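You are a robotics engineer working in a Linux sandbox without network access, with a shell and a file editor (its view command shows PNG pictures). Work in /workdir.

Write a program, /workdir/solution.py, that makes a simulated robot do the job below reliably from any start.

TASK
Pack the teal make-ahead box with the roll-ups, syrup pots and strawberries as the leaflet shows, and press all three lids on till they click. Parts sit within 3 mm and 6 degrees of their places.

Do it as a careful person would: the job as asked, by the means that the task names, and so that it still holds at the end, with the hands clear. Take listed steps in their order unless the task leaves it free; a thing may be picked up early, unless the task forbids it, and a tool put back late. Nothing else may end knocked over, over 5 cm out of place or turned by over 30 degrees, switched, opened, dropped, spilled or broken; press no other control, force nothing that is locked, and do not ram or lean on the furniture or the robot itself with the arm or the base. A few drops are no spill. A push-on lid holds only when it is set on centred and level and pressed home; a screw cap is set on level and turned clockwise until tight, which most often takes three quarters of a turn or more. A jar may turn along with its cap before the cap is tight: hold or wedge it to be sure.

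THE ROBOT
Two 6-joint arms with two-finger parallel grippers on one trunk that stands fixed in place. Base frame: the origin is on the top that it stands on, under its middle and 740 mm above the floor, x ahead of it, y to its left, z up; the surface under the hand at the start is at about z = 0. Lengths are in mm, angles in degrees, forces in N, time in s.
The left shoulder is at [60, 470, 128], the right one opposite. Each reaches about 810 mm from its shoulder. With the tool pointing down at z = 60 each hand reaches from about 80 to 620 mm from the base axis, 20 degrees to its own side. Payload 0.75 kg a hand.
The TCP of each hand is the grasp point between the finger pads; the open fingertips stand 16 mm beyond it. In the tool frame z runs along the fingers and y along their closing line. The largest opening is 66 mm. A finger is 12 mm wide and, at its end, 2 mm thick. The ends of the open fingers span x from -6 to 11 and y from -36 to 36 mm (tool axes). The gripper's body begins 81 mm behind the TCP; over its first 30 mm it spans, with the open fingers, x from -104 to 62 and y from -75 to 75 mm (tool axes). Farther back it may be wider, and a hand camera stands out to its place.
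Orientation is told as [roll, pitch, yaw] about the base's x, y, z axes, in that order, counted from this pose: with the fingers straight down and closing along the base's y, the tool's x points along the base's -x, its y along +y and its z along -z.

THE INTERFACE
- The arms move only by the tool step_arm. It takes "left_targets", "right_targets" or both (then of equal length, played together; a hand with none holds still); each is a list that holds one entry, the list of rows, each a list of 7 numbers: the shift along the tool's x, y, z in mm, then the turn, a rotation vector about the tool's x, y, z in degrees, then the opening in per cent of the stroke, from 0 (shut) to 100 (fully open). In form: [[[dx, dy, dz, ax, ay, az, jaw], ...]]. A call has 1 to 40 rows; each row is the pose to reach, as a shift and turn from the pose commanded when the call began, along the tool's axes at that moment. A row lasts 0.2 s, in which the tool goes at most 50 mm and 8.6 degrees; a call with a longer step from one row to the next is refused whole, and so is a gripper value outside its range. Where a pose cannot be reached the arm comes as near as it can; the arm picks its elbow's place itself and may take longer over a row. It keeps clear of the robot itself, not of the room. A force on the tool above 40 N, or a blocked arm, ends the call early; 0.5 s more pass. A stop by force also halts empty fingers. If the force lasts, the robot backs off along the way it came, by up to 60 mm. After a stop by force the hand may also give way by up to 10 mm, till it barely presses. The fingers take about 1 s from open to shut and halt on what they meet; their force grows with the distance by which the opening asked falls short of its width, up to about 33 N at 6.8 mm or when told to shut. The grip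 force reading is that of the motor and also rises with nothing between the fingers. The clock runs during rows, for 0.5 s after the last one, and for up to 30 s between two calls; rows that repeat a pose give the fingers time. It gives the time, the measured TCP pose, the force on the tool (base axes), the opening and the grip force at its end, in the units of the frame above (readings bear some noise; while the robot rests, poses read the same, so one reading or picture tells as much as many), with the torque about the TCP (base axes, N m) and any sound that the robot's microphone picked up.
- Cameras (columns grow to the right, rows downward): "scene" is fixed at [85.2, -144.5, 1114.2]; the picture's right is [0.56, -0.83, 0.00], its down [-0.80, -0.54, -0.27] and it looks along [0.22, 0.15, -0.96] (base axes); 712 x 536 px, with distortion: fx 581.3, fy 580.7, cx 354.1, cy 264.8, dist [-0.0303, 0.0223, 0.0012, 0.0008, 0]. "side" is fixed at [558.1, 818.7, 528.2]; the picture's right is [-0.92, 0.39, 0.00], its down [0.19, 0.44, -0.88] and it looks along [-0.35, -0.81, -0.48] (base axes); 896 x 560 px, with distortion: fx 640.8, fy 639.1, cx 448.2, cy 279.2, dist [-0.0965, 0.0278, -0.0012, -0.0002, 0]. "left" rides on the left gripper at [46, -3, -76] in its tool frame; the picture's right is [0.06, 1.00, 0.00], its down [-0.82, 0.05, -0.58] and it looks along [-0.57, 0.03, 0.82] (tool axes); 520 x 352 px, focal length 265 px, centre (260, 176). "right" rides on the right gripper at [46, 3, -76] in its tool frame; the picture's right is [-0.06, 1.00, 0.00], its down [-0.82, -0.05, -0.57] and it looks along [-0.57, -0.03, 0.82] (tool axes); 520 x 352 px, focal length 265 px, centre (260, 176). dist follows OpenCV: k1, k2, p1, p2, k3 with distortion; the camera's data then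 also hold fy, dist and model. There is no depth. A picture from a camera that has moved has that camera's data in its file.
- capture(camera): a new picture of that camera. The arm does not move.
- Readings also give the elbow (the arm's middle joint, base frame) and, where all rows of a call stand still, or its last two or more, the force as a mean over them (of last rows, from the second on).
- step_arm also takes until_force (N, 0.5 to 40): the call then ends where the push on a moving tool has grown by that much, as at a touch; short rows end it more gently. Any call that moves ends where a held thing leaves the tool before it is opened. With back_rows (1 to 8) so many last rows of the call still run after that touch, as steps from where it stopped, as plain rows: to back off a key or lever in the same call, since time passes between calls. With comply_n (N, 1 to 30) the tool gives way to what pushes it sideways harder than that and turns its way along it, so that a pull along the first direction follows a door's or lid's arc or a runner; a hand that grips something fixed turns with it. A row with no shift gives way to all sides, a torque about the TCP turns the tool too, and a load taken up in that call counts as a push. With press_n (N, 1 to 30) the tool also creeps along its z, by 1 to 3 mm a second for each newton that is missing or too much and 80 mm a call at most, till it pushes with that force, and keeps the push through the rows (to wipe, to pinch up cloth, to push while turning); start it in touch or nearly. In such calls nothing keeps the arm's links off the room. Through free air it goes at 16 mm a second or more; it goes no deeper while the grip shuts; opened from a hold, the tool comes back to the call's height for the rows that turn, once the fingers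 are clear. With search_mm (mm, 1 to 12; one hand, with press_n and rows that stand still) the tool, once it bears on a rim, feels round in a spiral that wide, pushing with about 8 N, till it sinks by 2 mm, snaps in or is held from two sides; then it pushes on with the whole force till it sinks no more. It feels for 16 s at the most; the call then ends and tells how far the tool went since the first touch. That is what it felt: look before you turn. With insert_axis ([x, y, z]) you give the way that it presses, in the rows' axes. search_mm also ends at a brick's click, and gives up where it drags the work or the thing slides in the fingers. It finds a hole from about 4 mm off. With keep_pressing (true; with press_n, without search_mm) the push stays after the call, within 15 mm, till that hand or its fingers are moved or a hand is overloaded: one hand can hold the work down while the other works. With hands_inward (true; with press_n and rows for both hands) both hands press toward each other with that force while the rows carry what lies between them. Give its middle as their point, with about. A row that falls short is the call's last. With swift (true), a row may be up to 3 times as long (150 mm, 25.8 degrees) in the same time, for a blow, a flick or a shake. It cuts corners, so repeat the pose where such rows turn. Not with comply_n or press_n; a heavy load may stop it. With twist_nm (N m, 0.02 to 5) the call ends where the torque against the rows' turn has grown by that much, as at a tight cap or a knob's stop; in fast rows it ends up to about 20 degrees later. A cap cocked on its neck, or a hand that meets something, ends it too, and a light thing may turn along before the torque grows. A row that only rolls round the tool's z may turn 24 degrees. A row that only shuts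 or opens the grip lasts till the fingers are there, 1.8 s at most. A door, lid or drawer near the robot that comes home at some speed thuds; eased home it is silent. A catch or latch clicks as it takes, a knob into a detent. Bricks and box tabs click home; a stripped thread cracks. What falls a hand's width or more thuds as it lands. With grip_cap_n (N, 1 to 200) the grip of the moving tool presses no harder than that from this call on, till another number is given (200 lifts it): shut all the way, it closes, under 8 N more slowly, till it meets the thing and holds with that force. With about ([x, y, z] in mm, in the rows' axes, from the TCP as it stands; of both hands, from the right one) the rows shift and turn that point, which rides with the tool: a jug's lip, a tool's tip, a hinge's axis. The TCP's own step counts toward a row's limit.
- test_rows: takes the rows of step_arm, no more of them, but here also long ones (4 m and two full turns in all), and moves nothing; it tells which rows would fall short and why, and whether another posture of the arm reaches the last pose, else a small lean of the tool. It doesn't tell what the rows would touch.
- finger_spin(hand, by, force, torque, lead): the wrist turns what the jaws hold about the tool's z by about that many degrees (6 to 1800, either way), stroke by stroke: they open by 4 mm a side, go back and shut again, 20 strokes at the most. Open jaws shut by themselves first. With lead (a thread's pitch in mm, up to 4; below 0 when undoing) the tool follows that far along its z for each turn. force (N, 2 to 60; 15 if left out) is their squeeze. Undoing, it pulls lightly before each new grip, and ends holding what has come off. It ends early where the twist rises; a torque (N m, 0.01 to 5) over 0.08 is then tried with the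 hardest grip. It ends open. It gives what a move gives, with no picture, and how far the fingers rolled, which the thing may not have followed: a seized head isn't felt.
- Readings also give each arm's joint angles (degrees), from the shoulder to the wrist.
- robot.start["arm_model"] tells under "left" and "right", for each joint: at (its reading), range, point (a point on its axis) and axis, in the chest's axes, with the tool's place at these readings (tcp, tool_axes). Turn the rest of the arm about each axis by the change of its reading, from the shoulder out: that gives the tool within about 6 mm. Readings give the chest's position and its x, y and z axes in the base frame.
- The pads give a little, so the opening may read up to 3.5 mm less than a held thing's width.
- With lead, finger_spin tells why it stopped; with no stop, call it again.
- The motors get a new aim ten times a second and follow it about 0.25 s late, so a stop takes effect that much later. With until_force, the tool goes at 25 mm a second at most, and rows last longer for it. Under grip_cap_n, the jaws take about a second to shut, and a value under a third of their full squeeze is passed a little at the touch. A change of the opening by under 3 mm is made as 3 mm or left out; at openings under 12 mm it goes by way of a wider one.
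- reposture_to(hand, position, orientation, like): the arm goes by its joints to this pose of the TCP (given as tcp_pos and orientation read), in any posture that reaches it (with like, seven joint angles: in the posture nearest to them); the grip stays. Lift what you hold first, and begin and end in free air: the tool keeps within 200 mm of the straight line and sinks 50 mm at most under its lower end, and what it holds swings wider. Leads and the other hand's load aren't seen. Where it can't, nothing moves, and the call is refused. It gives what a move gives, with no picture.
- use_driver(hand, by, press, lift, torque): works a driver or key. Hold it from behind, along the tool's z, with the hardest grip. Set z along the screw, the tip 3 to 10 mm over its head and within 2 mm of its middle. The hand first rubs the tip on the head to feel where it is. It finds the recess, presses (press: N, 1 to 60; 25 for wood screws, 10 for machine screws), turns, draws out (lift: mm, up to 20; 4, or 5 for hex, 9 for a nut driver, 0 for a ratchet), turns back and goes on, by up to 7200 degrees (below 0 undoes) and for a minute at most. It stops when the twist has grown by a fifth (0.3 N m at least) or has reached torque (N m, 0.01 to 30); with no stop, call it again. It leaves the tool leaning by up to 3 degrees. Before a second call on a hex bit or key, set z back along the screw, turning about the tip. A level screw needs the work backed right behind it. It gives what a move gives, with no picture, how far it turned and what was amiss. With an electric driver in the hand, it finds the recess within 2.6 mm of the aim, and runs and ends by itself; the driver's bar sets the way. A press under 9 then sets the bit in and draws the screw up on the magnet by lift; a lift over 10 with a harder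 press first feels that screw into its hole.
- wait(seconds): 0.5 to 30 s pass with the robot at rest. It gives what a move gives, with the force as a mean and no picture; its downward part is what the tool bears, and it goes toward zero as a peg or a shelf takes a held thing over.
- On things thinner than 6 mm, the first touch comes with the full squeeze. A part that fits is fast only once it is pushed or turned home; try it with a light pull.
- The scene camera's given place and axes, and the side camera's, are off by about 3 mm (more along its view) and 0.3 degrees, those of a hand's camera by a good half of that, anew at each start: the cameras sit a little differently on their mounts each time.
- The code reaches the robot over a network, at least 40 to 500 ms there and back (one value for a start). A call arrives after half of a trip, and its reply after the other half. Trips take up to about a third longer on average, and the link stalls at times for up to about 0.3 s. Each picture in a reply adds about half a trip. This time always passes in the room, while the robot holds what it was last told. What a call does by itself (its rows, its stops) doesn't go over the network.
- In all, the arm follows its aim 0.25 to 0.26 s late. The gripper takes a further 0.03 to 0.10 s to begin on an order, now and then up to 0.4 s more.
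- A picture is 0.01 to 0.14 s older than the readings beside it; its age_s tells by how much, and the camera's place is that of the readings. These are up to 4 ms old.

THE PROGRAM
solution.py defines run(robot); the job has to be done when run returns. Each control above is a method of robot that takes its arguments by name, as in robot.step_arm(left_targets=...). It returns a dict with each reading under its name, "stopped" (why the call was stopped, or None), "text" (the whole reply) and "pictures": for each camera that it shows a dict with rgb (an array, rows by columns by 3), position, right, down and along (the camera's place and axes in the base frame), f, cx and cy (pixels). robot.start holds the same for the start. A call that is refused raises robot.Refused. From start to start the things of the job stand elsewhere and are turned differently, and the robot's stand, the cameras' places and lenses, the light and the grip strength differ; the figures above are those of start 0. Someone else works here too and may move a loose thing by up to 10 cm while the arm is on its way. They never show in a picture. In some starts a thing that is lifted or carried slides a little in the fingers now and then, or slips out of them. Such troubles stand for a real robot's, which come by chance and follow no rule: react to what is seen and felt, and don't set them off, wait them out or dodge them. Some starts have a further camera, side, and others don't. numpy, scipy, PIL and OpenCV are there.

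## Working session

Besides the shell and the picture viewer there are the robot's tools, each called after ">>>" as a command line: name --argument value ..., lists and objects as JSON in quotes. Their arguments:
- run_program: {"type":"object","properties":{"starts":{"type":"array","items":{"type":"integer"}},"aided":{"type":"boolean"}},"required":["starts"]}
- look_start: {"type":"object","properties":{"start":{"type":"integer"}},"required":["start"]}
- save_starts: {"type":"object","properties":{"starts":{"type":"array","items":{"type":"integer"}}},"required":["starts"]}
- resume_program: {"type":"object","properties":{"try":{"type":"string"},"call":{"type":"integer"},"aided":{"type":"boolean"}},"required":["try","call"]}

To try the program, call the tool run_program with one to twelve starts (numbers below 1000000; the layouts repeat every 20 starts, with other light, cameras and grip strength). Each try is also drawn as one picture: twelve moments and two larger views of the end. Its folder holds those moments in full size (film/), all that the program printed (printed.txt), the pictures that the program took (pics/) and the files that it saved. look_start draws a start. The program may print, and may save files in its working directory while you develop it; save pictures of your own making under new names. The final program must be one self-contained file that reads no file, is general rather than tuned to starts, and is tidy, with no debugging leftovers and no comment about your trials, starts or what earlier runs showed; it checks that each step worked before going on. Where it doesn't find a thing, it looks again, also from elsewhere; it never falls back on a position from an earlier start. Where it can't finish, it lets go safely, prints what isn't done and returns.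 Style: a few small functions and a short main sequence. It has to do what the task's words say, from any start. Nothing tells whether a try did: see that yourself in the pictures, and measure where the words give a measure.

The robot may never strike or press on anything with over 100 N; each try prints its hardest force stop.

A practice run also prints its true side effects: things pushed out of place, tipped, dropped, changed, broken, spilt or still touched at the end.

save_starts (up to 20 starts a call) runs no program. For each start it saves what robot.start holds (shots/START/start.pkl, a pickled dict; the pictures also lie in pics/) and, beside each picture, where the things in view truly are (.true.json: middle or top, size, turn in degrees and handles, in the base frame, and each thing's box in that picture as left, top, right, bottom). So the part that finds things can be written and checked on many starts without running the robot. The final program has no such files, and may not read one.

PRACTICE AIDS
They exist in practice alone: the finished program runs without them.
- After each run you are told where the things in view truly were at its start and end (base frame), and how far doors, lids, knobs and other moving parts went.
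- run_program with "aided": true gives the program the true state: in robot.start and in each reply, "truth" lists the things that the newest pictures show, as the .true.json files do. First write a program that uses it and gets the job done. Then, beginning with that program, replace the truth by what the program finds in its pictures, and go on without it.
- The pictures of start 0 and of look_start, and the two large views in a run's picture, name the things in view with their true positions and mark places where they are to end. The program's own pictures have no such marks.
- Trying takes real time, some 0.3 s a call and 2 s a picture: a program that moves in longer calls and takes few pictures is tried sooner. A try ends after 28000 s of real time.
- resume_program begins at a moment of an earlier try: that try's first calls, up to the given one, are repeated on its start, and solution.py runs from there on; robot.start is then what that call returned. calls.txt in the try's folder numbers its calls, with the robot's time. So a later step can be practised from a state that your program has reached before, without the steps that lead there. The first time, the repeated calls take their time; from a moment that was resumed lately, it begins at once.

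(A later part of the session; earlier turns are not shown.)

>>> run_program --starts '[222,223,224,225,226,227,228,229,230,231]' --aided true

```text
start 222: the program ran to its end; ended at 1046 s after 578 calls; force stops 0; side effects: none; picture: runs/065_start222/film.png
truly, at the start (base frame, mm): make-ahead box middle [314.0, 85.0, 28.0], turned -93.0 degrees; long divider middle [283.0, -160.0, 27.0], turned -90.0 degrees; short divider middle [243.0, -125.0, 27.0], turned -90.0 degrees; roll-up rack middle [400.0, 489.0, 24.0], turned -90.0 degrees; french toast roll-up middle [474.0, 334.0, 22.0], turned -90.0 degrees; french toast roll-up middle [418.0, 334.0, 22.0], turned -90.0 degrees; french toast roll-up middle [362.0, 334.0, 22.0], turned -90.0 degrees; french toast roll-up middle [306.0, 334.0, 22.0], turned -90.0 degrees; syrup pot middle [250.0, 519.0, 21.0], turned -90.0 degrees; garnish strawberry middle [244.0, 369.0, 21.0], turned -90.0 degrees; syrup pot middle [266.0, 442.0, 21.0], turned -26.0 degrees; garnish strawberry middle [244.0, 294.0, 21.0], turned -90.0 degrees; syrup pot lid middle [104.0, -283.0, 5.0], turned -76.0 degrees; syrup pot lid middle [255.0, -325.0, 9.0], turned -90.0 degrees; make-ahead box lid middle [411.0, -180.0, 18.0], turned 89.0 degrees; roll-up tray middle [356.0, 404.0, 9.0], turned -90.0 degrees
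truly, at the end (base frame, mm): make-ahead box middle [189.0, 75.0, 28.0], turned -90.0 degrees; long divider middle [189.0, 67.0, 27.0], turned -180.0 degrees; short divider middle [189.0, 15.0, 27.0], turned -89.0 degrees; roll-up rack middle [188.0, 130.0, 24.0], turned -90.0 degrees; french toast roll-up middle [213.0, 130.0, 21.0], turned -90.0 degrees; french toast roll-up middle [163.0, 129.0, 21.0], turned -90.0 degrees; french toast roll-up middle [253.0, 129.0, 21.0], turned -90.0 degrees; french toast roll-up middle [123.0, 130.0, 21.0], turned -90.0 degrees; syrup pot middle [143.0, -8.0, 21.0], turned 165.0 degrees; garnish strawberry middle [144.0, 39.0, 20.0], turned 0.0 degrees; syrup pot middle [236.0, -7.0, 21.0], turned -68.0 degrees; garnish strawberry middle [235.0, 39.0, 20.0], turned 0.0 degrees; syrup pot lid middle [236.0, -7.0, 36.0], turned -47.0 degrees; syrup pot lid middle [143.0, -8.0, 36.0], turned -45.0 degrees; make-ahead box lid middle [189.0, 75.0, 63.0], turned 90.0 degrees; roll-up tray middle [356.0, 404.0, 9.0], turned -90.0 degrees
The box is packed and its three lids have clicked.

start 223: the program ran to its end; ended at 938 s after 581 calls; force stops 0; side effects: none; picture: runs/065_start223/film.png
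truly, at the start (base frame, mm): make-ahead box middle [363.0, -4.0, 28.0], turned -92.0 degrees; long divider middle [283.0, -260.0, 27.0], turned -90.0 degrees; short divider middle [243.0, -225.0, 27.0], turned -90.0 degrees; roll-up rack middle [410.0, 380.0, 24.0], turned -90.0 degrees; french toast roll-up middle [484.0, 225.0, 22.0], turned -90.0 degrees; french toast roll-up middle [428.0, 225.0, 22.0], turned -90.0 degrees; french toast roll-up middle [372.0, 225.0, 22.0], turned -90.0 degrees; french toast roll-up middle [316.0, 225.0, 22.0], turned -90.0 degrees; syrup pot middle [239.0, 432.0, 21.0], turned -100.0 degrees; garnish strawberry middle [253.0, 260.0, 21.0], turned -90.0 degrees; syrup pot middle [260.0, 335.0, 21.0], turned -90.0 degrees; garnish strawberry middle [253.0, 185.0, 21.0], turned -90.0 degrees; syrup pot lid middle [140.0, -303.0, 5.0], turned 36.0 degrees; syrup pot lid middle [255.0, -425.0, 9.0], turned -90.0 degrees; make-ahead box lid middle [415.0, -315.0, 18.0], turned -90.0 degrees; roll-up tray middle [365.0, 295.0, 9.0], turned -90.0 degrees
truly, at the end (base frame, mm): make-ahead box middle [194.0, -1.0, 28.0], turned -90.0 degrees; long divider middle [194.0, -9.0, 27.0], turned 0.0 degrees; short divider middle [194.0, -61.0, 27.0], turned -90.0 degrees; roll-up rack middle [193.0, 54.0, 24.0], turned -90.0 degrees; french toast roll-up middle [221.0, 54.0, 21.0], turned -90.0 degrees; french toast roll-up middle [166.0, 55.0, 21.0], turned -90.0 degrees; french toast roll-up middle [259.0, 54.0, 21.0], turned -90.0 degrees; french toast roll-up middle [128.0, 55.0, 21.0], turned -90.0 degrees; syrup pot middle [147.0, -83.0, 21.0], turned -175.0 degrees; garnish strawberry middle [147.0, -37.0, 20.0], turned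 -1.0 degrees; syrup pot middle [241.0, -84.0, 21.0], turned -45.0 degrees; garnish strawberry middle [240.0, -37.0, 20.0], turned 0.0 degrees; syrup pot lid middle [241.0, -84.0, 36.0], turned 96.0 degrees; syrup pot lid middle [147.0, -83.0, 36.0], turned -30.0 degrees; make-ahead box lid middle [194.0, -1.0, 63.0], turned -90.0 degrees; box lid tray middle [365.0, -315.0, 8.0], turned -90.0 degrees
Setback: the pot lid is not where it was
The box is packed and its three lids have clicked.

start 224: the program ran to its end; ended at 977 s after 622 calls; force stops 0; side effects: none; picture: runs/065_start224/film.png
truly, at the start (base frame, mm): make-ahead box middle [337.0, -18.0, 28.0], turned -92.0 degrees; long divider middle [283.0, -260.0, 27.0], turned -90.0 degrees; short divider middle [243.0, -225.0, 27.0], turned -90.0 degrees; roll-up rack middle [399.0, 349.0, 25.0], turned -87.0 degrees; french toast roll-up middle [484.0, 225.0, 22.0], turned -90.0 degrees; french toast roll-up middle [428.0, 225.0, 22.0], turned -90.0 degrees; french toast roll-up middle [372.0, 225.0, 22.0], turned -90.0 degrees; french toast roll-up middle [316.0, 225.0, 22.0], turned -90.0 degrees; syrup pot middle [269.0, 432.0, 21.0], turned 171.0 degrees; garnish strawberry middle [253.0, 260.0, 21.0], turned -90.0 degrees; syrup pot middle [260.0, 335.0, 21.0], turned -90.0 degrees; garnish strawberry middle [253.0, 185.0, 21.0], turned -90.0 degrees; syrup pot lid middle [110.0, -269.0, 5.0], turned -92.0 degrees; syrup pot lid middle [255.0, -425.0, 9.0], turned -90.0 degrees; make-ahead box lid middle [415.0, -315.0, 18.0], turned -90.0 degrees; roll-up tray middle [365.0, 295.0, 9.0], turned -90.0 degrees
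truly, at the end (base frame, mm): make-ahead box middle [191.0, 0.0, 28.0], turned -90.0 degrees; long divider middle [191.0, -8.0, 27.0], turned 0.0 degrees; short divider middle [190.0, -60.0, 27.0], turned -90.0 degrees; roll-up rack middle [191.0, 54.0, 24.0], turned -91.0 degrees; french toast roll-up middle [216.0, 55.0, 21.0], turned -91.0 degrees; french toast roll-up middle [164.0, 54.0, 21.0], turned -91.0 degrees; french toast roll-up middle [254.0, 54.0, 21.0], turned -90.0 degrees; french toast roll-up middle [126.0, 56.0, 21.0], turned -90.0 degrees; syrup pot middle [144.0, -82.0, 21.0], turned 96.0 degrees; garnish strawberry middle [145.0, -36.0, 20.0], turned -1.0 degrees; syrup pot middle [238.0, -82.0, 21.0], turned -42.0 degrees; garnish strawberry middle [239.0, -36.0, 20.0], turned 0.0 degrees; syrup pot lid middle [238.0, -82.0, 35.0], turned -73.0 degrees; syrup pot lid middle [144.0, -82.0, 35.0], turned -30.0 degrees; make-ahead box lid middle [191.0, 0.0, 62.0], turned -90.0 degrees; box lid tray middle [365.0, -315.0, 8.0], turned -90.0 degrees
Setback: the pot lid is not where it was
The box is packed and its three lids have clicked.

start 225: the program ran to its end; ended at 1016 s after 594 calls; force stops 0; side effects: none; picture: runs/065_start225/film.png
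truly, at the start (base frame, mm): make-ahead box middle [294.0, -12.0, 28.0], turned -5.0 degrees; long divider middle [283.0, -260.0, 27.0], turned -90.0 degrees; short divider middle [243.0, -225.0, 27.0], turned -90.0 degrees; roll-up rack middle [410.0, 380.0, 24.0], turned -90.0 degrees; french toast roll-up middle [485.0, 254.0, 22.0], turned 108.0 degrees; french toast roll-up middle [430.0, 225.0, 22.0], turned -90.0 degrees; french toast roll-up middle [374.0, 225.0, 22.0], turned -90.0 degrees; french toast roll-up middle [318.0, 225.0, 22.0], turned -90.0 degrees; syrup pot middle [260.0, 410.0, 21.0], turned -90.0 degrees; garnish strawberry middle [253.0, 260.0, 21.0], turned -90.0 degrees; syrup pot middle [260.0, 335.0, 21.0], turned -90.0 degrees; garnish strawberry middle [253.0, 185.0, 21.0], turned -90.0 degrees; syrup pot lid middle [112.0, -308.0, 5.0], turned -100.0 degrees; syrup pot lid middle [255.0, -425.0, 9.0], turned -90.0 degrees; make-ahead box lid middle [415.0, -315.0, 18.0], turned -90.0 degrees; roll-up tray middle [365.0, 295.0, 9.0], turned -90.0 degrees
truly, at the end (base frame, mm): make-ahead box middle [197.0, 1.0, 28.0], turned -90.0 degrees; long divider middle [197.0, -6.0, 27.0], turned 0.0 degrees; short divider middle [198.0, -59.0, 27.0], turned -90.0 degrees; roll-up rack middle [197.0, 56.0, 24.0], turned -90.0 degrees; french toast roll-up middle [224.0, 56.0, 21.0], turned 90.0 degrees; french toast roll-up middle [172.0, 54.0, 21.0], turned -90.0 degrees; french toast roll-up middle [262.0, 55.0, 21.0], turned -89.0 degrees; french toast roll-up middle [134.0, 56.0, 21.0], turned -90.0 degrees; syrup pot middle [151.0, -83.0, 21.0], turned -119.0 degrees; garnish strawberry middle [149.0, -36.0, 20.0], turned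 -1.0 degrees; syrup pot middle [245.0, -81.0, 21.0], turned -44.0 degrees; garnish strawberry middle [243.0, -36.0, 20.0], turned 0.0 degrees; syrup pot lid middle [245.0, -81.0, 35.0], turned -71.0 degrees; syrup pot lid middle [151.0, -83.0, 36.0], turned -30.0 degrees; make-ahead box lid middle [197.0, 1.0, 62.0], turned -90.0 degrees; box lid tray middle [365.0, -315.0, 8.0], turned -90.0 degrees
Setback: the box lid is not where it was
The box is packed and its three lids have clicked.

start 226: the program ran to its end; ended at 1095 s after 625 calls; force stops 0; side effects: none; picture: runs/065_start226/film.png
truly, at the start (base frame, mm): make-ahead box middle [367.0, -14.0, 28.0], turned -90.0 degrees; long divider middle [113.0, -264.0, 23.0], turned -69.0 degrees; short divider middle [243.0, -225.0, 27.0], turned -90.0 degrees; roll-up rack middle [391.0, 386.0, 24.0], turned -86.0 degrees; french toast roll-up middle [475.0, 236.0, 22.0], turned -86.0 degrees; french toast roll-up middle [419.0, 232.0, 22.0], turned -86.0 degrees; french toast roll-up middle [363.0, 229.0, 22.0], turned -86.0 degrees; french toast roll-up middle [307.0, 225.0, 22.0], turned -86.0 degrees; syrup pot middle [240.0, 407.0, 21.0], turned -86.0 degrees; garnish strawberry middle [242.0, 256.0, 21.0], turned -86.0 degrees; syrup pot middle [264.0, 330.0, 21.0], turned -148.0 degrees; garnish strawberry middle [247.0, 182.0, 21.0], turned -86.0 degrees; syrup pot lid middle [245.0, -345.0, 9.0], turned -90.0 degrees; syrup pot lid middle [272.0, -441.0, 9.0], turned -143.0 degrees; make-ahead box lid middle [415.0, -315.0, 18.0], turned -90.0 degrees; roll-up tray middle [352.0, 298.0, 9.0], turned -86.0 degrees
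truly, at the end (base frame, mm): make-ahead box middle [200.0, -2.0, 28.0], turned -90.0 degrees; long divider middle [201.0, -10.0, 27.0], turned 180.0 degrees; short divider middle [201.0, -62.0, 27.0], turned -90.0 degrees; roll-up rack middle [200.0, 52.0, 24.0], turned -90.0 degrees; french toast roll-up middle [225.0, 52.0, 21.0], turned -90.0 degrees; french toast roll-up middle [175.0, 52.0, 21.0], turned -90.0 degrees; french toast roll-up middle [264.0, 53.0, 21.0], turned -90.0 degrees; french toast roll-up middle [135.0, 52.0, 21.0], turned -90.0 degrees; syrup pot middle [153.0, -84.0, 21.0], turned -89.0 degrees; garnish strawberry middle [153.0, -39.0, 20.0], turned 0.0 degrees; syrup pot middle [248.0, -85.0, 21.0], turned -105.0 degrees; garnish strawberry middle [246.0, -39.0, 20.0], turned 2.0 degrees; syrup pot lid middle [248.0, -85.0, 35.0], turned -26.0 degrees; syrup pot lid middle [153.0, -84.0, 35.0], turned -66.0 degrees; make-ahead box lid middle [200.0, -2.0, 63.0], turned -90.0 degrees; box lid tray middle [365.0, -315.0, 8.0], turned -90.0 degrees
Setback: stopped in row 9 (left hand): the held thing left the tool; the commanded pose is now the measured one
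The box is packed and its three lids have clicked.

start 227: the program ran to its end; ended at 991 s after 667 calls; force stops 0; side effects: none; picture: runs/065_start227/film.png
truly, at the start (base frame, mm): make-ahead box middle [305.0, 90.0, 28.0], turned -14.0 degrees; long divider middle [283.0, -160.0, 27.0], turned -90.0 degrees; short divider middle [243.0, -125.0, 27.0], turned -90.0 degrees; roll-up rack middle [400.0, 482.0, 24.0], turned -89.0 degrees; french toast roll-up middle [476.0, 328.0, 22.0], turned -89.0 degrees; french toast roll-up middle [420.0, 327.0, 22.0], turned -89.0 degrees; french toast roll-up middle [365.0, 326.0, 22.0], turned -89.0 degrees; french toast roll-up middle [309.0, 325.0, 22.0], turned -89.0 degrees; syrup pot middle [258.0, 528.0, 21.0], turned 100.0 degrees; garnish strawberry middle [245.0, 359.0, 21.0], turned -89.0 degrees; syrup pot middle [265.0, 439.0, 21.0], turned 130.0 degrees; garnish strawberry middle [246.0, 284.0, 21.0], turned -89.0 degrees; syrup pot lid middle [113.0, -170.0, 5.0], turned -68.0 degrees; syrup pot lid middle [276.0, -324.0, 9.0], turned 73.0 degrees; make-ahead box lid middle [415.0, -215.0, 18.0], turned -90.0 degrees; roll-up tray middle [357.0, 396.0, 9.0], turned -89.0 degrees
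truly, at the end (base frame, mm): make-ahead box middle [200.0, 85.0, 28.0], turned -90.0 degrees; long divider middle [200.0, 77.0, 27.0], turned -180.0 degrees; short divider middle [200.0, 25.0, 27.0], turned -90.0 degrees; roll-up rack middle [199.0, 138.0, 24.0], turned -90.0 degrees; french toast roll-up middle [224.0, 139.0, 21.0], turned -90.0 degrees; french toast roll-up middle [172.0, 139.0, 21.0], turned -90.0 degrees; french toast roll-up middle [262.0, 139.0, 21.0], turned -90.0 degrees; french toast roll-up middle [134.0, 138.0, 21.0], turned -90.0 degrees; syrup pot middle [153.0, 3.0, 21.0], turned -7.0 degrees; garnish strawberry middle [154.0, 50.0, 20.0], turned -1.0 degrees; syrup pot middle [247.0, 3.0, 21.0], turned 86.0 degrees; garnish strawberry middle [246.0, 49.0, 20.0], turned -1.0 degrees; syrup pot lid middle [247.0, 3.0, 35.0], turned -85.0 degrees; syrup pot lid middle [153.0, 3.0, 35.0], turned 116.0 degrees; make-ahead box lid middle [200.0, 85.0, 62.0], turned -90.0 degrees; roll-up tray middle [357.0, 396.0, 9.0], turned -89.0 degrees
Setback: the short divider does not go in
The box is packed and its three lids have clicked.

start 228: the program ran to its end; ended at 1142 s after 648 calls; force stops 0; side effects: none; picture: runs/065_start228/film.png
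truly, at the start (base frame, mm): make-ahead box middle [363.0, -12.0, 28.0], turned -23.0 degrees; long divider middle [283.0, -260.0, 27.0], turned -90.0 degrees; short divider middle [243.0, -225.0, 27.0], turned -90.0 degrees; roll-up rack middle [410.0, 380.0, 24.0], turned -90.0 degrees; french toast roll-up middle [484.0, 225.0, 22.0], turned -90.0 degrees; french toast roll-up middle [428.0, 225.0, 22.0], turned -90.0 degrees; french toast roll-up middle [372.0, 225.0, 22.0], turned -90.0 degrees; french toast roll-up middle [316.0, 225.0, 22.0], turned -90.0 degrees; syrup pot middle [260.0, 410.0, 21.0], turned -90.0 degrees; garnish strawberry middle [253.0, 260.0, 21.0], turned -90.0 degrees; syrup pot middle [260.0, 335.0, 21.0], turned -90.0 degrees; garnish strawberry middle [253.0, 185.0, 21.0], turned -90.0 degrees; syrup pot lid middle [53.0, -272.0, 5.0], turned 47.0 degrees; syrup pot lid middle [255.0, -425.0, 9.0], turned -90.0 degrees; make-ahead box lid middle [415.0, -315.0, 18.0], turned -90.0 degrees; roll-up tray middle [365.0, 295.0, 9.0], turned -90.0 degrees
truly, at the end (base frame, mm): make-ahead box middle [193.0, 5.0, 28.0], turned -89.0 degrees; long divider middle [192.0, -3.0, 27.0], turned 1.0 degrees; short divider middle [193.0, -55.0, 27.0], turned -89.0 degrees; roll-up rack middle [192.0, 60.0, 24.0], turned -90.0 degrees; french toast roll-up middle [219.0, 58.0, 21.0], turned 91.0 degrees; french toast roll-up middle [166.0, 59.0, 21.0], turned -90.0 degrees; french toast roll-up middle [257.0, 60.0, 21.0], turned -90.0 degrees; french toast roll-up middle [128.0, 59.0, 21.0], turned -89.0 degrees; syrup pot middle [147.0, -79.0, 21.0], turned -136.0 degrees; garnish strawberry middle [148.0, -31.0, 20.0], turned 0.0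 degrees; syrup pot middle [241.0, -77.0, 21.0], turned -60.0 degrees; garnish strawberry middle [239.0, -31.0, 20.0], turned 1.0 degrees; syrup pot lid middle [241.0, -76.0, 36.0], turned 137.0 degrees; syrup pot lid middle [147.0, -79.0, 36.0], turned -15.0 degrees; make-ahead box lid middle [193.0, 5.0, 62.0], turned -89.0 degrees; box lid tray middle [365.0, -315.0, 8.0], turned -90.0 degrees
Setback: the box is not where it was
The box is packed and its three lids have clicked.

start 229: the program ran to its end; ended at 926 s after 606 calls; force stops 0; side effects: none; picture: runs/065_start229/film.png
truly, at the start (base frame, mm): make-ahead box middle [328.0, 100.0, 28.0], turned -89.0 degrees; long divider middle [283.0, -160.0, 27.0], turned -90.0 degrees; short divider middle [243.0, -125.0, 27.0], turned -90.0 degrees; roll-up rack middle [418.0, 449.0, 25.0], turned -97.0 degrees; french toast roll-up middle [484.0, 325.0, 22.0], turned -90.0 degrees; french toast roll-up middle [428.0, 325.0, 22.0], turned -90.0 degrees; french toast roll-up middle [372.0, 325.0, 22.0], turned -90.0 degrees; french toast roll-up middle [316.0, 325.0, 22.0], turned -90.0 degrees; syrup pot middle [260.0, 510.0, 21.0], turned -90.0 degrees; garnish strawberry middle [253.0, 360.0, 21.0], turned -90.0 degrees; syrup pot middle [260.0, 435.0, 21.0], turned -90.0 degrees; garnish strawberry middle [253.0, 285.0, 21.0], turned -90.0 degrees; syrup pot lid middle [140.0, -298.0, 5.0], turned -79.0 degrees; syrup pot lid middle [255.0, -325.0, 9.0], turned -90.0 degrees; make-ahead box lid middle [415.0, -215.0, 18.0], turned -90.0 degrees; roll-up tray middle [365.0, 395.0, 9.0], turned -90.0 degrees
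truly, at the end (base frame, mm): make-ahead box middle [196.0, 74.0, 28.0], turned -90.0 degrees; long divider middle [196.0, 66.0, 27.0], turned 180.0 degrees; short divider middle [196.0, 14.0, 27.0], turned -90.0 degrees; roll-up rack middle [196.0, 128.0, 24.0], turned -90.0 degrees; french toast roll-up middle [221.0, 128.0, 21.0], turned -90.0 degrees; french toast roll-up middle [171.0, 127.0, 21.0], turned -90.0 degrees; french toast roll-up middle [261.0, 129.0, 21.0], turned -90.0 degrees; french toast roll-up middle [132.0, 128.0, 21.0], turned -90.0 degrees; syrup pot middle [149.0, -8.0, 21.0], turned 163.0 degrees; garnish strawberry middle [149.0, 39.0, 20.0], turned 0.0 degrees; syrup pot middle [243.0, -9.0, 21.0], turned -133.0 degrees; garnish strawberry middle [244.0, 38.0, 20.0], turned 1.0 degrees; syrup pot lid middle [243.0, -9.0, 35.0], turned -51.0 degrees; syrup pot lid middle [149.0, -8.0, 35.0], turned -38.0 degrees; make-ahead box lid middle [196.0, 74.0, 63.0], turned -90.0 degrees; roll-up tray middle [365.0, 395.0, 9.0], turned -90.0 degrees
The box is packed and its three lids have clicked.

start 230: the program ran to its end; ended at 1239 s after 657 calls; force stops 0; side effects: none; picture: runs/065_start230/film.png
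truly, at the start (base frame, mm): make-ahead box middle [344.0, 45.0, 28.0], turned -88.0 degrees; long divider middle [283.0, -210.0, 27.0], turned -90.0 degrees; short divider middle [243.0, -175.0, 27.0], turned -90.0 degrees; roll-up rack middle [410.0, 430.0, 24.0], turned -90.0 degrees; french toast roll-up middle [484.0, 275.0, 22.0], turned -90.0 degrees; french toast roll-up middle [428.0, 275.0, 22.0], turned -90.0 degrees; french toast roll-up middle [372.0, 275.0, 22.0], turned -90.0 degrees; french toast roll-up middle [316.0, 275.0, 22.0], turned -90.0 degrees; syrup pot middle [260.0, 460.0, 21.0], turned -90.0 degrees; garnish strawberry middle [253.0, 310.0, 21.0], turned -90.0 degrees; syrup pot middle [260.0, 385.0, 21.0], turned -90.0 degrees; garnish strawberry middle [253.0, 235.0, 21.0], turned -90.0 degrees; syrup pot lid middle [68.0, -238.0, 5.0], turned 120.0 degrees; syrup pot lid middle [249.0, -389.0, 9.0], turned 156.0 degrees; make-ahead box lid middle [415.0, -265.0, 18.0], turned -90.0 degrees; box lid tray middle [365.0, -265.0, 8.0], turned -90.0 degrees
truly, at the end (base frame, mm): make-ahead box middle [201.0, 25.0, 28.0], turned -89.0 degrees; long divider middle [201.0, 18.0, 27.0], turned 1.0 degrees; short divider middle [201.0, -35.0, 27.0], turned -89.0 degrees; roll-up rack middle [201.0, 79.0, 24.0], turned -90.0 degrees; french toast roll-up middle [227.0, 79.0, 21.0], turned -89.0 degrees; french toast roll-up middle [174.0, 79.0, 21.0], turned -90.0 degrees; french toast roll-up middle [266.0, 80.0, 21.0], turned -90.0 degrees; french toast roll-up middle [137.0, 79.0, 21.0], turned -89.0 degrees; syrup pot middle [155.0, -58.0, 21.0], turned 180.0 degrees; garnish strawberry middle [154.0, -11.0, 20.0], turned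 1.0 degrees; syrup pot middle [250.0, -56.0, 21.0], turned -60.0 degrees; garnish strawberry middle [248.0, -10.0, 20.0], turned 0.0 degrees; syrup pot lid middle [250.0, -56.0, 35.0], turned -179.0 degrees; syrup pot lid middle [155.0, -57.0, 36.0], turned -143.0 degrees; make-ahead box lid middle [201.0, 25.0, 63.0], turned -89.0 degrees; roll-up tray middle [365.0, 345.0, 9.0], turned -90.0 degrees
Setback: the roll-up is not where it was
The box is packed and its three lids have clicked.

start 231: the program ran to its end; ended at 933 s after 593 calls; force stops 0; side effects: none; picture: runs/065_start231/film.png
truly, at the start (base frame, mm): make-ahead box middle [372.0, -2.0, 28.0], turned -97.0 degrees; long divider middle [283.0, -260.0, 27.0], turned -90.0 degrees; short divider middle [243.0, -225.0, 27.0], turned -90.0 degrees; roll-up rack middle [405.0, 398.0, 24.0], turned -89.0 degrees; french toast roll-up middle [481.0, 245.0, 22.0], turned -89.0 degrees; french toast roll-up middle [425.0, 244.0, 22.0], turned -89.0 degrees; french toast roll-up middle [369.0, 243.0, 22.0], turned -89.0 degrees; french toast roll-up middle [313.0, 242.0, 22.0], turned -89.0 degrees; syrup pot middle [254.0, 426.0, 21.0], turned -89.0 degrees; garnish strawberry middle [250.0, 275.0, 21.0], turned -89.0 degrees; syrup pot middle [275.0, 364.0, 21.0], turned -61.0 degrees; garnish strawberry middle [251.0, 201.0, 21.0], turned -89.0 degrees; syrup pot lid middle [59.0, -339.0, 5.0], turned 138.0 degrees; syrup pot lid middle [266.0, -430.0, 9.0], turned -121.0 degrees; make-ahead box lid middle [415.0, -315.0, 18.0], turned -90.0 degrees; roll-up tray middle [361.0, 313.0, 9.0], turned -89.0 degrees
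truly, at the end (base frame, mm): make-ahead box middle [194.0, 7.0, 28.0], turned -90.0 degrees; long divider middle [194.0, 0.0, 27.0], turned 0.0 degrees; short divider middle [195.0, -52.0, 27.0], turned -90.0 degrees; roll-up rack middle [194.0, 62.0, 24.0], turned -90.0 degrees; french toast roll-up middle [219.0, 63.0, 21.0], turned -90.0 degrees; french toast roll-up middle [167.0, 61.0, 21.0], turned -90.0 degrees; french toast roll-up middle [257.0, 63.0, 21.0], turned -90.0 degrees; french toast roll-up middle [129.0, 62.0, 21.0], turned -90.0 degrees; syrup pot middle [147.0, -75.0, 21.0], turned -149.0 degrees; garnish strawberry middle [147.0, -29.0, 20.0], turned 0.0 degrees; syrup pot middle [241.0, -75.0, 21.0], turned -46.0 degrees; garnish strawberry middle [240.0, -29.0, 20.0], turned -1.0 degrees; syrup pot lid middle [241.0, -75.0, 36.0], turned -177.0 degrees; syrup pot lid middle [147.0, -75.0, 35.0], turned -61.0 degrees; make-ahead box lid middle [194.0, 8.0, 63.0], turned -90.0 degrees; box lid tray middle [365.0, -315.0, 8.0], turned -90.0 degrees
Setback: the pot lid is not where it was
The box is packed and its three lids have clicked.
```

```bash
cd /workdir; cp dev/final_061.py solution.py; python3 dev/score.py 065 2>&1 | cut -c1-220; python3 dev/final.py 065 2>&1 | cut -c1-220; for r in runs/065_*; do echo $r; grep -hE '^(SEEDS|-- stroke|CHECK strawberry|-- shift strawberry)' $r/trace.txt | cut -c1-170; done
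```

```text
065_start222  divid: 0.0 divid: 0.7 rack: 1.2 roll-: 2.2 0.3 0.3 2.0 pot: 1.0 0.8 lid: 0.8 1.0 straw: 2.0 1.0 lid: 1.0
065_start223  divid: 0.0 divid: 0.7 rack: 1.2 roll-: 0.7 2.5 1.1 2.5 pot: 0.8 0.2 lid: 0.2 0.8 straw: 0.1 1.0 lid: 1.0
065_start224  divid: 1.0 divid: 1.2 rack: 0.7 roll-: 1.3 1.1 1.2 1.9 pot: 1.8 0.8 lid: 0.8 1.8 straw: 1.5 1.5 lid: 0.0
065_start225  divid: 0.0 divid: 0.3 rack: 0.3 roll-: 0.3 1.3 1.3 0.3 pot: 1.2 0.8 lid: 0.8 1.2 straw: 1.3 2.1 lid: 1.4
065_start226  divid: 1.0 divid: 1.2 rack: 0.3 roll-: 1.1 1.1 0.7 0.9 pot: 0.8 1.0 lid: 1.0 0.8 straw: 0.9 1.3 lid: 1.0
065_start227  divid: 1.0 divid: 0.7 rack: 1.6 roll-: 2.2 1.9 2.2 2.3 pot: 0.8 0.8 lid: 0.8 0.8 straw: 1.5 2.0 lid: 1.0
065_start228  divid: 1.5 divid: 2.0 rack: 1.7 roll-: 1.1 1.0 1.0 1.8 pot: 0.6 1.7 lid: 1.1 0.8 straw: 1.6 1.6 lid: 1.4
065_start229  divid: 0.0 divid: 0.7 rack: 0.3 roll-: 1.1 1.7 1.1 0.3 pot: 0.8 0.2 lid: 0.2 0.8 straw: 1.1 1.0 lid: 0.0
065_start230  divid: 1.0 divid: 0.7 rack: 1.0 roll-: 1.1 0.2 1.9 1.4 pot: 0.8 1.1 lid: 1.1 1.7 straw: 1.0 0.7 lid: 1.4
065_start231  divid: 1.0 divid: 2.0 rack: 0.7 roll-: 1.3 0.9 2.1 1.1 pot: 0.8 0.8 lid: 0.8 0.8 straw: 0.1 1.0 lid: 1.4
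065222  ra(-0.7 -1.0|-0.3 -0.2) ro(0.3 -0.2|0.3 0.4) ro(-0.7 -1.8|-0.9 -0.8) ro(-0.7 -2.1|-0.6 -0.9) ro(0.3 0.1|-0.2 0.6) st(-0.1 -1.0|0.3 -1.0) st(-0.1 2.0|-0.2 1.6)
065223  ra(-0.7 -1.0|-0.8 -0.5) ro(-0.7 0.8|-0.6 0.2) ro(-1.7 -1.8|-1.5 -1.2) ro(-0.7 -0.1|-0.4 0.2) ro(-1.7 -1.9|-1.5 -1.2) st(-0.1 -1.0|0.0 -1.0) st(-0.1 0.0|0.1 -0.1)
065224  ra(-0.7 0.0|-0.3 0.1) ro(0.3 -0.6|0.4 0.8) ro(-1.7 -0.3|-1.5 -0.5) ro(-0.7 -0.6|-0.9 -0.5) ro(-0.7 -0.9|-0.4 -0.5) st(-1.1 1.0|-0.1 0.9) st(-1.1 1.0|0.0 1.0)
065225  ra(0.3 0.0|-0.8 0.3) ro(0.3 0.4|-0.0 1.1) ro(0.1 0.7|-0.7 1.1) ro(0.3 -0.1|-0.5 0.9) ro(1.3 0.1|0.2 1.1) st(0.9 -1.0|0.9 -0.8) st(0.9 -1.0|0.1 -0.6)
065226  ra(0.3 0.0|-0.7 -0.2) ro(-0.7 -0.2|-0.8 0.6) ro(0.3 -0.8|-1.0 -0.8) ro(0.3 -1.1|-0.9 -0.8) ro(0.1 1.1|-1.1 0.6) st(0.9 -1.0|0.7 -0.9) st(0.9 0.0|0.3 0.2)
065227  ra(1.3 -1.0|1.1 -0.5) ro(0.3 -2.2|0.6 0.1) ro(1.3 -1.8|0.7 -1.2) ro(-0.7 -2.1|-0.1 -1.2) ro(0.3 -1.9|0.3 -1.1) st(-0.1 -2.0|0.3 -1.6) st(-1.1 1.0|-1.1 0.8)
065228  ra(-1.7 -0.0|-1.3 0.4) ro(-0.6 0.8|-1.4 1.1) ro(-1.8 0.1|-1.1 -0.1) ro(0.8 0.8|0.7 0.7) ro(-0.2 -0.8|-0.2 -0.2) st(-0.3 -1.6|-0.3 -0.8) st(-0.9 1.4|-0.3 1.6)
065229  ra(0.3 0.0|0.0 -0.1) ro(-0.7 0.8|-1.4 0.7) ro(0.3 0.2|-0.1 0.4) ro(0.3 -1.1|0.2 -0.7) ro(1.3 1.1|0.6 0.7) st(-0.1 1.0|-0.1 0.4) st(-1.1 0.0|-1.3 0.0)
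065230  ra(0.3 0.9|0.5 0.9) ro(0.4 1.8|-0.2 1.6) ro(-0.8 1.1|-0.6 0.6) ro(0.8 0.8|-0.0 0.6) ro(-0.2 0.0|-0.1 0.3) st(-0.3 -0.6|0.1 -1.2) st(-0.9 0.4|-0.6 -0.1)
065231  ra(-0.7 0.0|-0.2 -0.2) ro(-1.7 -1.2|-0.7 0.4) ro(-0.7 -0.8|-1.2 -0.9) ro(-0.7 -1.1|-1.2 -0.9) ro(0.3 -0.9|-0.1 -0.9) st(-0.1 -1.0|0.1 -0.9) st(-0.1 0.0|0.1 -0.4)
('rack', (-54.3, 0)) 10 true [-0.2  -0.21] [0.81 0.59] believed [-0.26  0.01] [0.65 0.43] diff sd [0.55 0.33] max 1.7
('roll-up', (-54.3, 64.15)) 10 true [-0.27  0.05] [0.67 1.09] believed [-0.39  0.7 ] [0.67 0.44] diff sd [0.52 0.85] max 2.2
('roll-up', (-54.3, -64.15)) 10 true [-0.54 -0.55] [0.99 1.03] believed [-0.8  -0.34] [0.63 0.76] diff sd [0.58 0.45] max 2.5
('roll-up', (-54.3, 26.1)) 10 true [-0.11 -0.66] [0.61 0.99] believed [-0.37 -0.27] [0.54 0.74] diff sd [0.53 0.47] max 2.2
('roll-up', (-54.3, -26.1)) 10 true [ 0.09 -0.39] [0.84 1.02] believed [-0.26 -0.09] [0.61 0.78] diff sd [0.51 0.48] max 2.5
('syrup pot', (82.8, 47)) 10 true [-0.55  0.17] [0.46 0.53] believed [-0.23  0.29] [0.4  0.33] diff sd [0.44 0.47] max 1.3
('syrup pot', (82.8, -47)) 10 true [-0.46  0.08] [0.79 0.39] believed [-0.01  0.12] [0.41 0.46] diff sd [0.61 0.47] max 1.8
('strawberry', (36.1, 47)) 10 true [-0.04 -0.72] [0.55 0.94] believed [ 0.21 -0.69] [0.36 0.72] diff sd [0.32 0.39] max 2.0
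('strawberry', (36.1, -47)) 10 true [-0.36  0.48] [0.75 0.82] believed [-0.28  0.4 ] [0.51 0.75] diff sd [0.52 0.29] max 2.0
('long divider', (8, 0)) 10 true [-0.5  -0.02] [0.5  0.48] believed [-0.5   0.09] [0.21 0.4 ] diff sd [0.5  0.37] max 1.5
('short divider', (60.7, 0)) 10 true [-0.8  -0.01] [0.54 0.69] believed [-0.67  0.09] [0.68 0.41] diff sd [0.61 0.34] max 2.0
runs/065_start222
CHECK strawberry False offset [254.56   1.43  88.11] tries 0 rel [  8.9 254.4   1.4   0.    0.  -88.1]
SEEDS 60 [1.85 0.49 0.49 1.24 0.75] says 0 true 0
CHECK strawberry True offset [0.68 0.53 0.54] tries 1 rel [-0.7 -0.1  0.4  0.1  0.2  0.5] TRUE in box (36.0 46.0 4.3 | 90.0 tilt 0.0) 0
CHECK strawberry False offset [345.08   0.9   88.46] tries 0 rel [103.1 329.3   0.9   0.1   0.1 -88.5]
SEEDS 58 [0.67 1.19 1.53 0.77 1.3 ] says 29 true 29
-- stroke strawberry left
SEEDS 58 [1.96 0.58 0.49 1.35 0.8 ] says 0 true 0
CHECK strawberry False offset [2.95 0.33 4.52] tries 1 rel [ 2.9  0.5  0.3 -0.1 -0.   4.5] TRUE in box (36.0 -44.0 4.3 | 94.0 tilt 0.0) 0
-- shift strawberry left
SEEDS 69 [1.49 0.48 0.4  1.15 0.47] says 0 true 0
CHECK strawberry True offset [1.55 0.59 0.64] tries 2 rel [1.5 0.3 0.5 0.  0.4 0.5] TRUE in box (36.0 -45.0 4.3 | 90.0 tilt 0.0) 0
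runs/065_start223
CHECK strawberry False offset [222.56   1.51  88.65] tries 0 rel [ 11.4 222.3   1.5   0.    0.  -88.7]
SEEDS 64 [1.7  0.36 0.51 1.03 0.66] says 0 true 0
CHECK strawberry True offset [0.85 0.24 0.87] tries 1 rel [-0.8  0.1  0.2  0.1 -0.   0.9] TRUE in box (36.0 46.0 4.3 | 90.0 tilt 0.0) 0
CHECK strawberry False offset [315.86   1.19  88.84] tries 0 rel [105.4 297.7   1.1   0.1   0.1 -88.8]
SEEDS 60 [1.76 0.48 0.51 1.14 0.63] says 0 true 0
CHECK strawberry True offset [0.19 0.13 0.57] tries 1 rel [-0.2 -0.1  0.1  0.1  0.1 -0.6] TRUE in box (36.0 -47.0 4.3 | 89.0 tilt 0.0) 0
runs/065_start224
CHECK strawberry False offset [222.67   1.39  87.55] tries 0 rel [ 14.3 222.2   1.4   0.    0.  -87.6]
SEEDS 65 [1.91 0.55 0.67 1.19 0.75] says 0 true 0
CHECK strawberry True offset [1.09 0.22 1.08] tries 1 rel [ 1.1  0.3  0.2 -0.  -0.   1.1] TRUE in box (35.0 48.0 4.3 | 90.0 tilt 0.0) 0
CHECK strawberry False offset [316.55   0.97  88.19] tries 0 rel [107.9 297.6   0.9   0.1   0.1 -88.2]
SEEDS 63 [1.89 0.51 0.5  1.24 0.79] says 0 true 0
CHECK strawberry True offset [0.95 0.1  0.1 ] tries 1 rel [ 0.9 -0.   0.1  0.1  0.1 -0.1] TRUE in box (35.0 -46.0 4.3 | 89.0 tilt 0.0) 0
runs/065_start225
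CHECK strawberry False offset [221.05   1.35  87.85] tries 0 rel [ 10.2 220.8   1.3   0.    0.  -87.9]
SEEDS 59 [1.76 0.45 0.6  1.21 0.82] says 0 true 0
CHECK strawberry True offset [1.04 0.73 1.24] tries 1 rel [-0.7 -0.8  0.7  0.1  0.1  1.2] TRUE in box (37.0 46.0 4.3 | 90.0 tilt 0.0) 0
CHECK strawberry False offset [313.98   0.92  87.89] tries 0 rel [104.4 296.1   0.9   0.1   0.1 -87.9]
SEEDS 60 [1.84 0.37 0.45 1.27 0.84] says 0 true 0
CHECK strawberry True offset [0.66 0.42 0.35] tries 1 rel [-0.7 -0.1  0.4  0.1  0.  -0.3] TRUE in box (37.0 -48.0 4.3 | 89.0 tilt 0.0) 0
runs/065_start226
CHECK strawberry False offset [220.32   1.79  85.16] tries 0 rel [  0.  220.3   1.8   0.    0.  -85.2]
CHECK strawberry False offset [121.07  21.96  83.37] tries 1 rel [ -1.5 121.1  21.9   3.3  -3.3 -83.3] TRUE in box (-84.0 44.0 25.3 | 10.0 tilt 0.0) 2
SEEDS 60 [1.55 0.44 0.47 1.29 0.8 ] says 0 true 0
CHECK strawberry False offset [219.68   1.68  80.39] tries 1 rel [  1.3 219.7   1.4   0.7   0.3 -80.4] TRUE in box (-182.0 48.0 5.3 | 10.0 tilt 0.0) 0
SEEDS 52 [1.97 0.53 0.5  1.34 0.89] says 0 true 0
CHECK strawberry True offset [1.08 0.64 3.01] tries 2 rel [-0.8 -0.7  0.6  0.3  0.2  3. ] TRUE in box (37.0 46.0 4.3 | 92.0 tilt 0.0) 0
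CHECK strawberry False offset [308.27   1.45  84.97] tries 0 rel [ 89.  295.1   1.4   0.1   0.1 -85. ]
SEEDS 57 [1.9  0.41 0.42 1.25 0.87] says 0 true 0
CHECK strawberry True offset [0.38 0.63 0.17] tries 1 rel [ 0.2 -0.3  0.6  0.2  0.2 -0. ] TRUE in box (37.0 -47.0 4.3 | 90.0 tilt 0.0) 0
runs/065_start227
CHECK strawberry False offset [235.88   1.78  87.46] tries 0 rel [  1.1 235.9   1.8   0.    0.  -87.5]
SEEDS 58 [2.11 0.48 0.55 1.3  0.89] says 0 true 0
CHECK strawberry True offset [1.4  0.38 0.13] tries 1 rel [-1.4 -0.2  0.3 -0.1  0.1 -0.1] TRUE in box (36.0 45.0 4.3 | 89.0 tilt 0.0) 0
CHECK strawberry False offset [324.9    1.32  88.04] tries 0 rel [ 94.  311.    1.3   0.1   0.1 -88. ]
SEEDS 56 [2.07 0.23 0.32 1.38 1.15] says 0 true 0
CHECK strawberry True offset [1.25 0.4  0.32] tries 1 rel [ 0.7  1.   0.3 -0.   0.3 -0.2] TRUE in box (35.0 -46.0 4.3 | 89.0 tilt 0.0) 0
runs/065_start228
CHECK strawberry False offset [217.23   1.04  89.09] tries 0 rel [ 16.  216.6   1.    0.    0.  -89.1]
SEEDS 62 [1.89 0.49 0.56 1.2  0.77] says 0 true 0
CHECK strawberry True offset [0.84 0.58 1.2 ] tries 1 rel [-0.7  0.5  0.5  0.1  0.1  1.2] TRUE in box (35.8 45.4 4.3 | 90.0 tilt 0.0) 0
CHECK strawberry False offset [312.1    0.25  88.26] tries 0 rel [110.4 291.9   0.2   0.    0.  -88.3]
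SEEDS 59 [1.86 0.44 0.5  1.19 0.67] says 0 true 0
CHECK strawberry True offset [1.61 0.46 0.11] tries 1 rel [ 1.6  0.4  0.5  0.  -0.   0.1] TRUE in box (35.2 -45.6 4.3 | 89.0 tilt 0.0) 0
runs/065_start229
CHECK strawberry False offset [247.76   1.33  87.93] tries 0 rel [ 10.1 247.6   1.3   0.    0.  -87.9]
SEEDS 64 [1.8  0.39 0.64 1.15 0.84] says 0 true 0
CHECK strawberry True offset [0.54 0.66 1.36] tries 1 rel [0.5 0.2 0.5 0.1 0.3 1.3] TRUE in box (36.0 47.0 4.3 | 91.0 tilt 0.0) 0
CHECK strawberry False offset [339.14   0.86  88.27] tries 0 rel [104.2 322.7   0.8   0.1   0.1 -88.3]
SEEDS 54 [2.08 0.47 0.56 1.38 0.94] says 0 true 0
CHECK strawberry True offset [1.34 0.24 0.59] tries 1 rel [-0.   1.3  0.1  0.1  0.3  0.5] TRUE in box (35.0 -47.0 4.3 | 90.0 tilt 0.0) 0
runs/065_start230
CHECK strawberry False offset [245.93   1.47  88.77] tries 0 rel [  7.7 245.8   1.5   0.    0.  -88.8]
SEEDS 62 [1.99 0.35 0.48 1.31 0.79] says 0 true 0
CHECK strawberry False offset [2.34 0.45 0.65] tries 1 rel [-2.2  0.9  0.4 -0.   0.2  0.6] TRUE in box (35.8 44.4 4.3 | 89.0 tilt 0.0) 0
-- shift strawberry right
SEEDS 66 [0.36 1.66 1.16 0.56 0.85] says 18 true 18
-- stroke strawberry right
SEEDS 66 [1.72 0.45 0.7  1.05 0.61] says 0 true 0
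CHECK strawberry False offset [3.51 0.68 6.02] tries 2 rel [ 3.3  1.2  0.6 -0.  -0.2  6. ] TRUE in box (34.9 50.4 4.3 | 94.0 tilt 0.0) 0
-- shift strawberry right
SEEDS 65 [1.73 0.51 0.74 1.21 0.79] says 0 true 0
CHECK strawberry True offset [1.21 0.44 0.64] tries 3 rel [-1.2 -0.   0.4  0.   0.   0.6] TRUE in box (35.8 45.4 4.3 | 89.0 tilt 0.0) 0
CHECK strawberry False offset [337.     1.02  89.32] tries 0 rel [102.3 321.1   1.    0.    0.  -89.3]
SEEDS 58 [2.11 0.37 0.54 1.4  0.86] says 0 true 0
CHECK strawberry True offset [0.67 0.46 0.66] tries 1 rel [-0.1  0.7  0.4 -0.   0.1  0.7] TRUE in box (35.2 -46.6 4.3 | 90.0 tilt 0.0) 0
runs/065_start231
CHECK strawberry False offset [229.9    1.61  87.25] tries 0 rel [ 10.7 229.6   1.6   0.    0.  -87.2]
SEEDS 62 [1.92 0.46 0.44 1.25 0.8 ] says 0 true 0
CHECK strawberry True offset [0.83 0.18 0.19] tries 1 rel [-0.8  0.   0.1  0.1  0.2  0.1] TRUE in box (36.0 46.0 4.3 | 89.0 tilt 0.0) 0
CHECK strawberry False offset [321.51   1.49  88.11] tries 0 rel [103.2 304.5   1.4   0.1   0.1 -88.1]
SEEDS 58 [1.95 0.48 0.52 1.35 0.98] says 0 true 0
CHECK strawberry True offset [0.49 0.22 1.05] tries 1 rel [-0.5 -0.1  0.2  0.1  0.1  1. ] TRUE in box (36.0 -47.0 4.3 | 90.0 tilt 0.0) 0
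```

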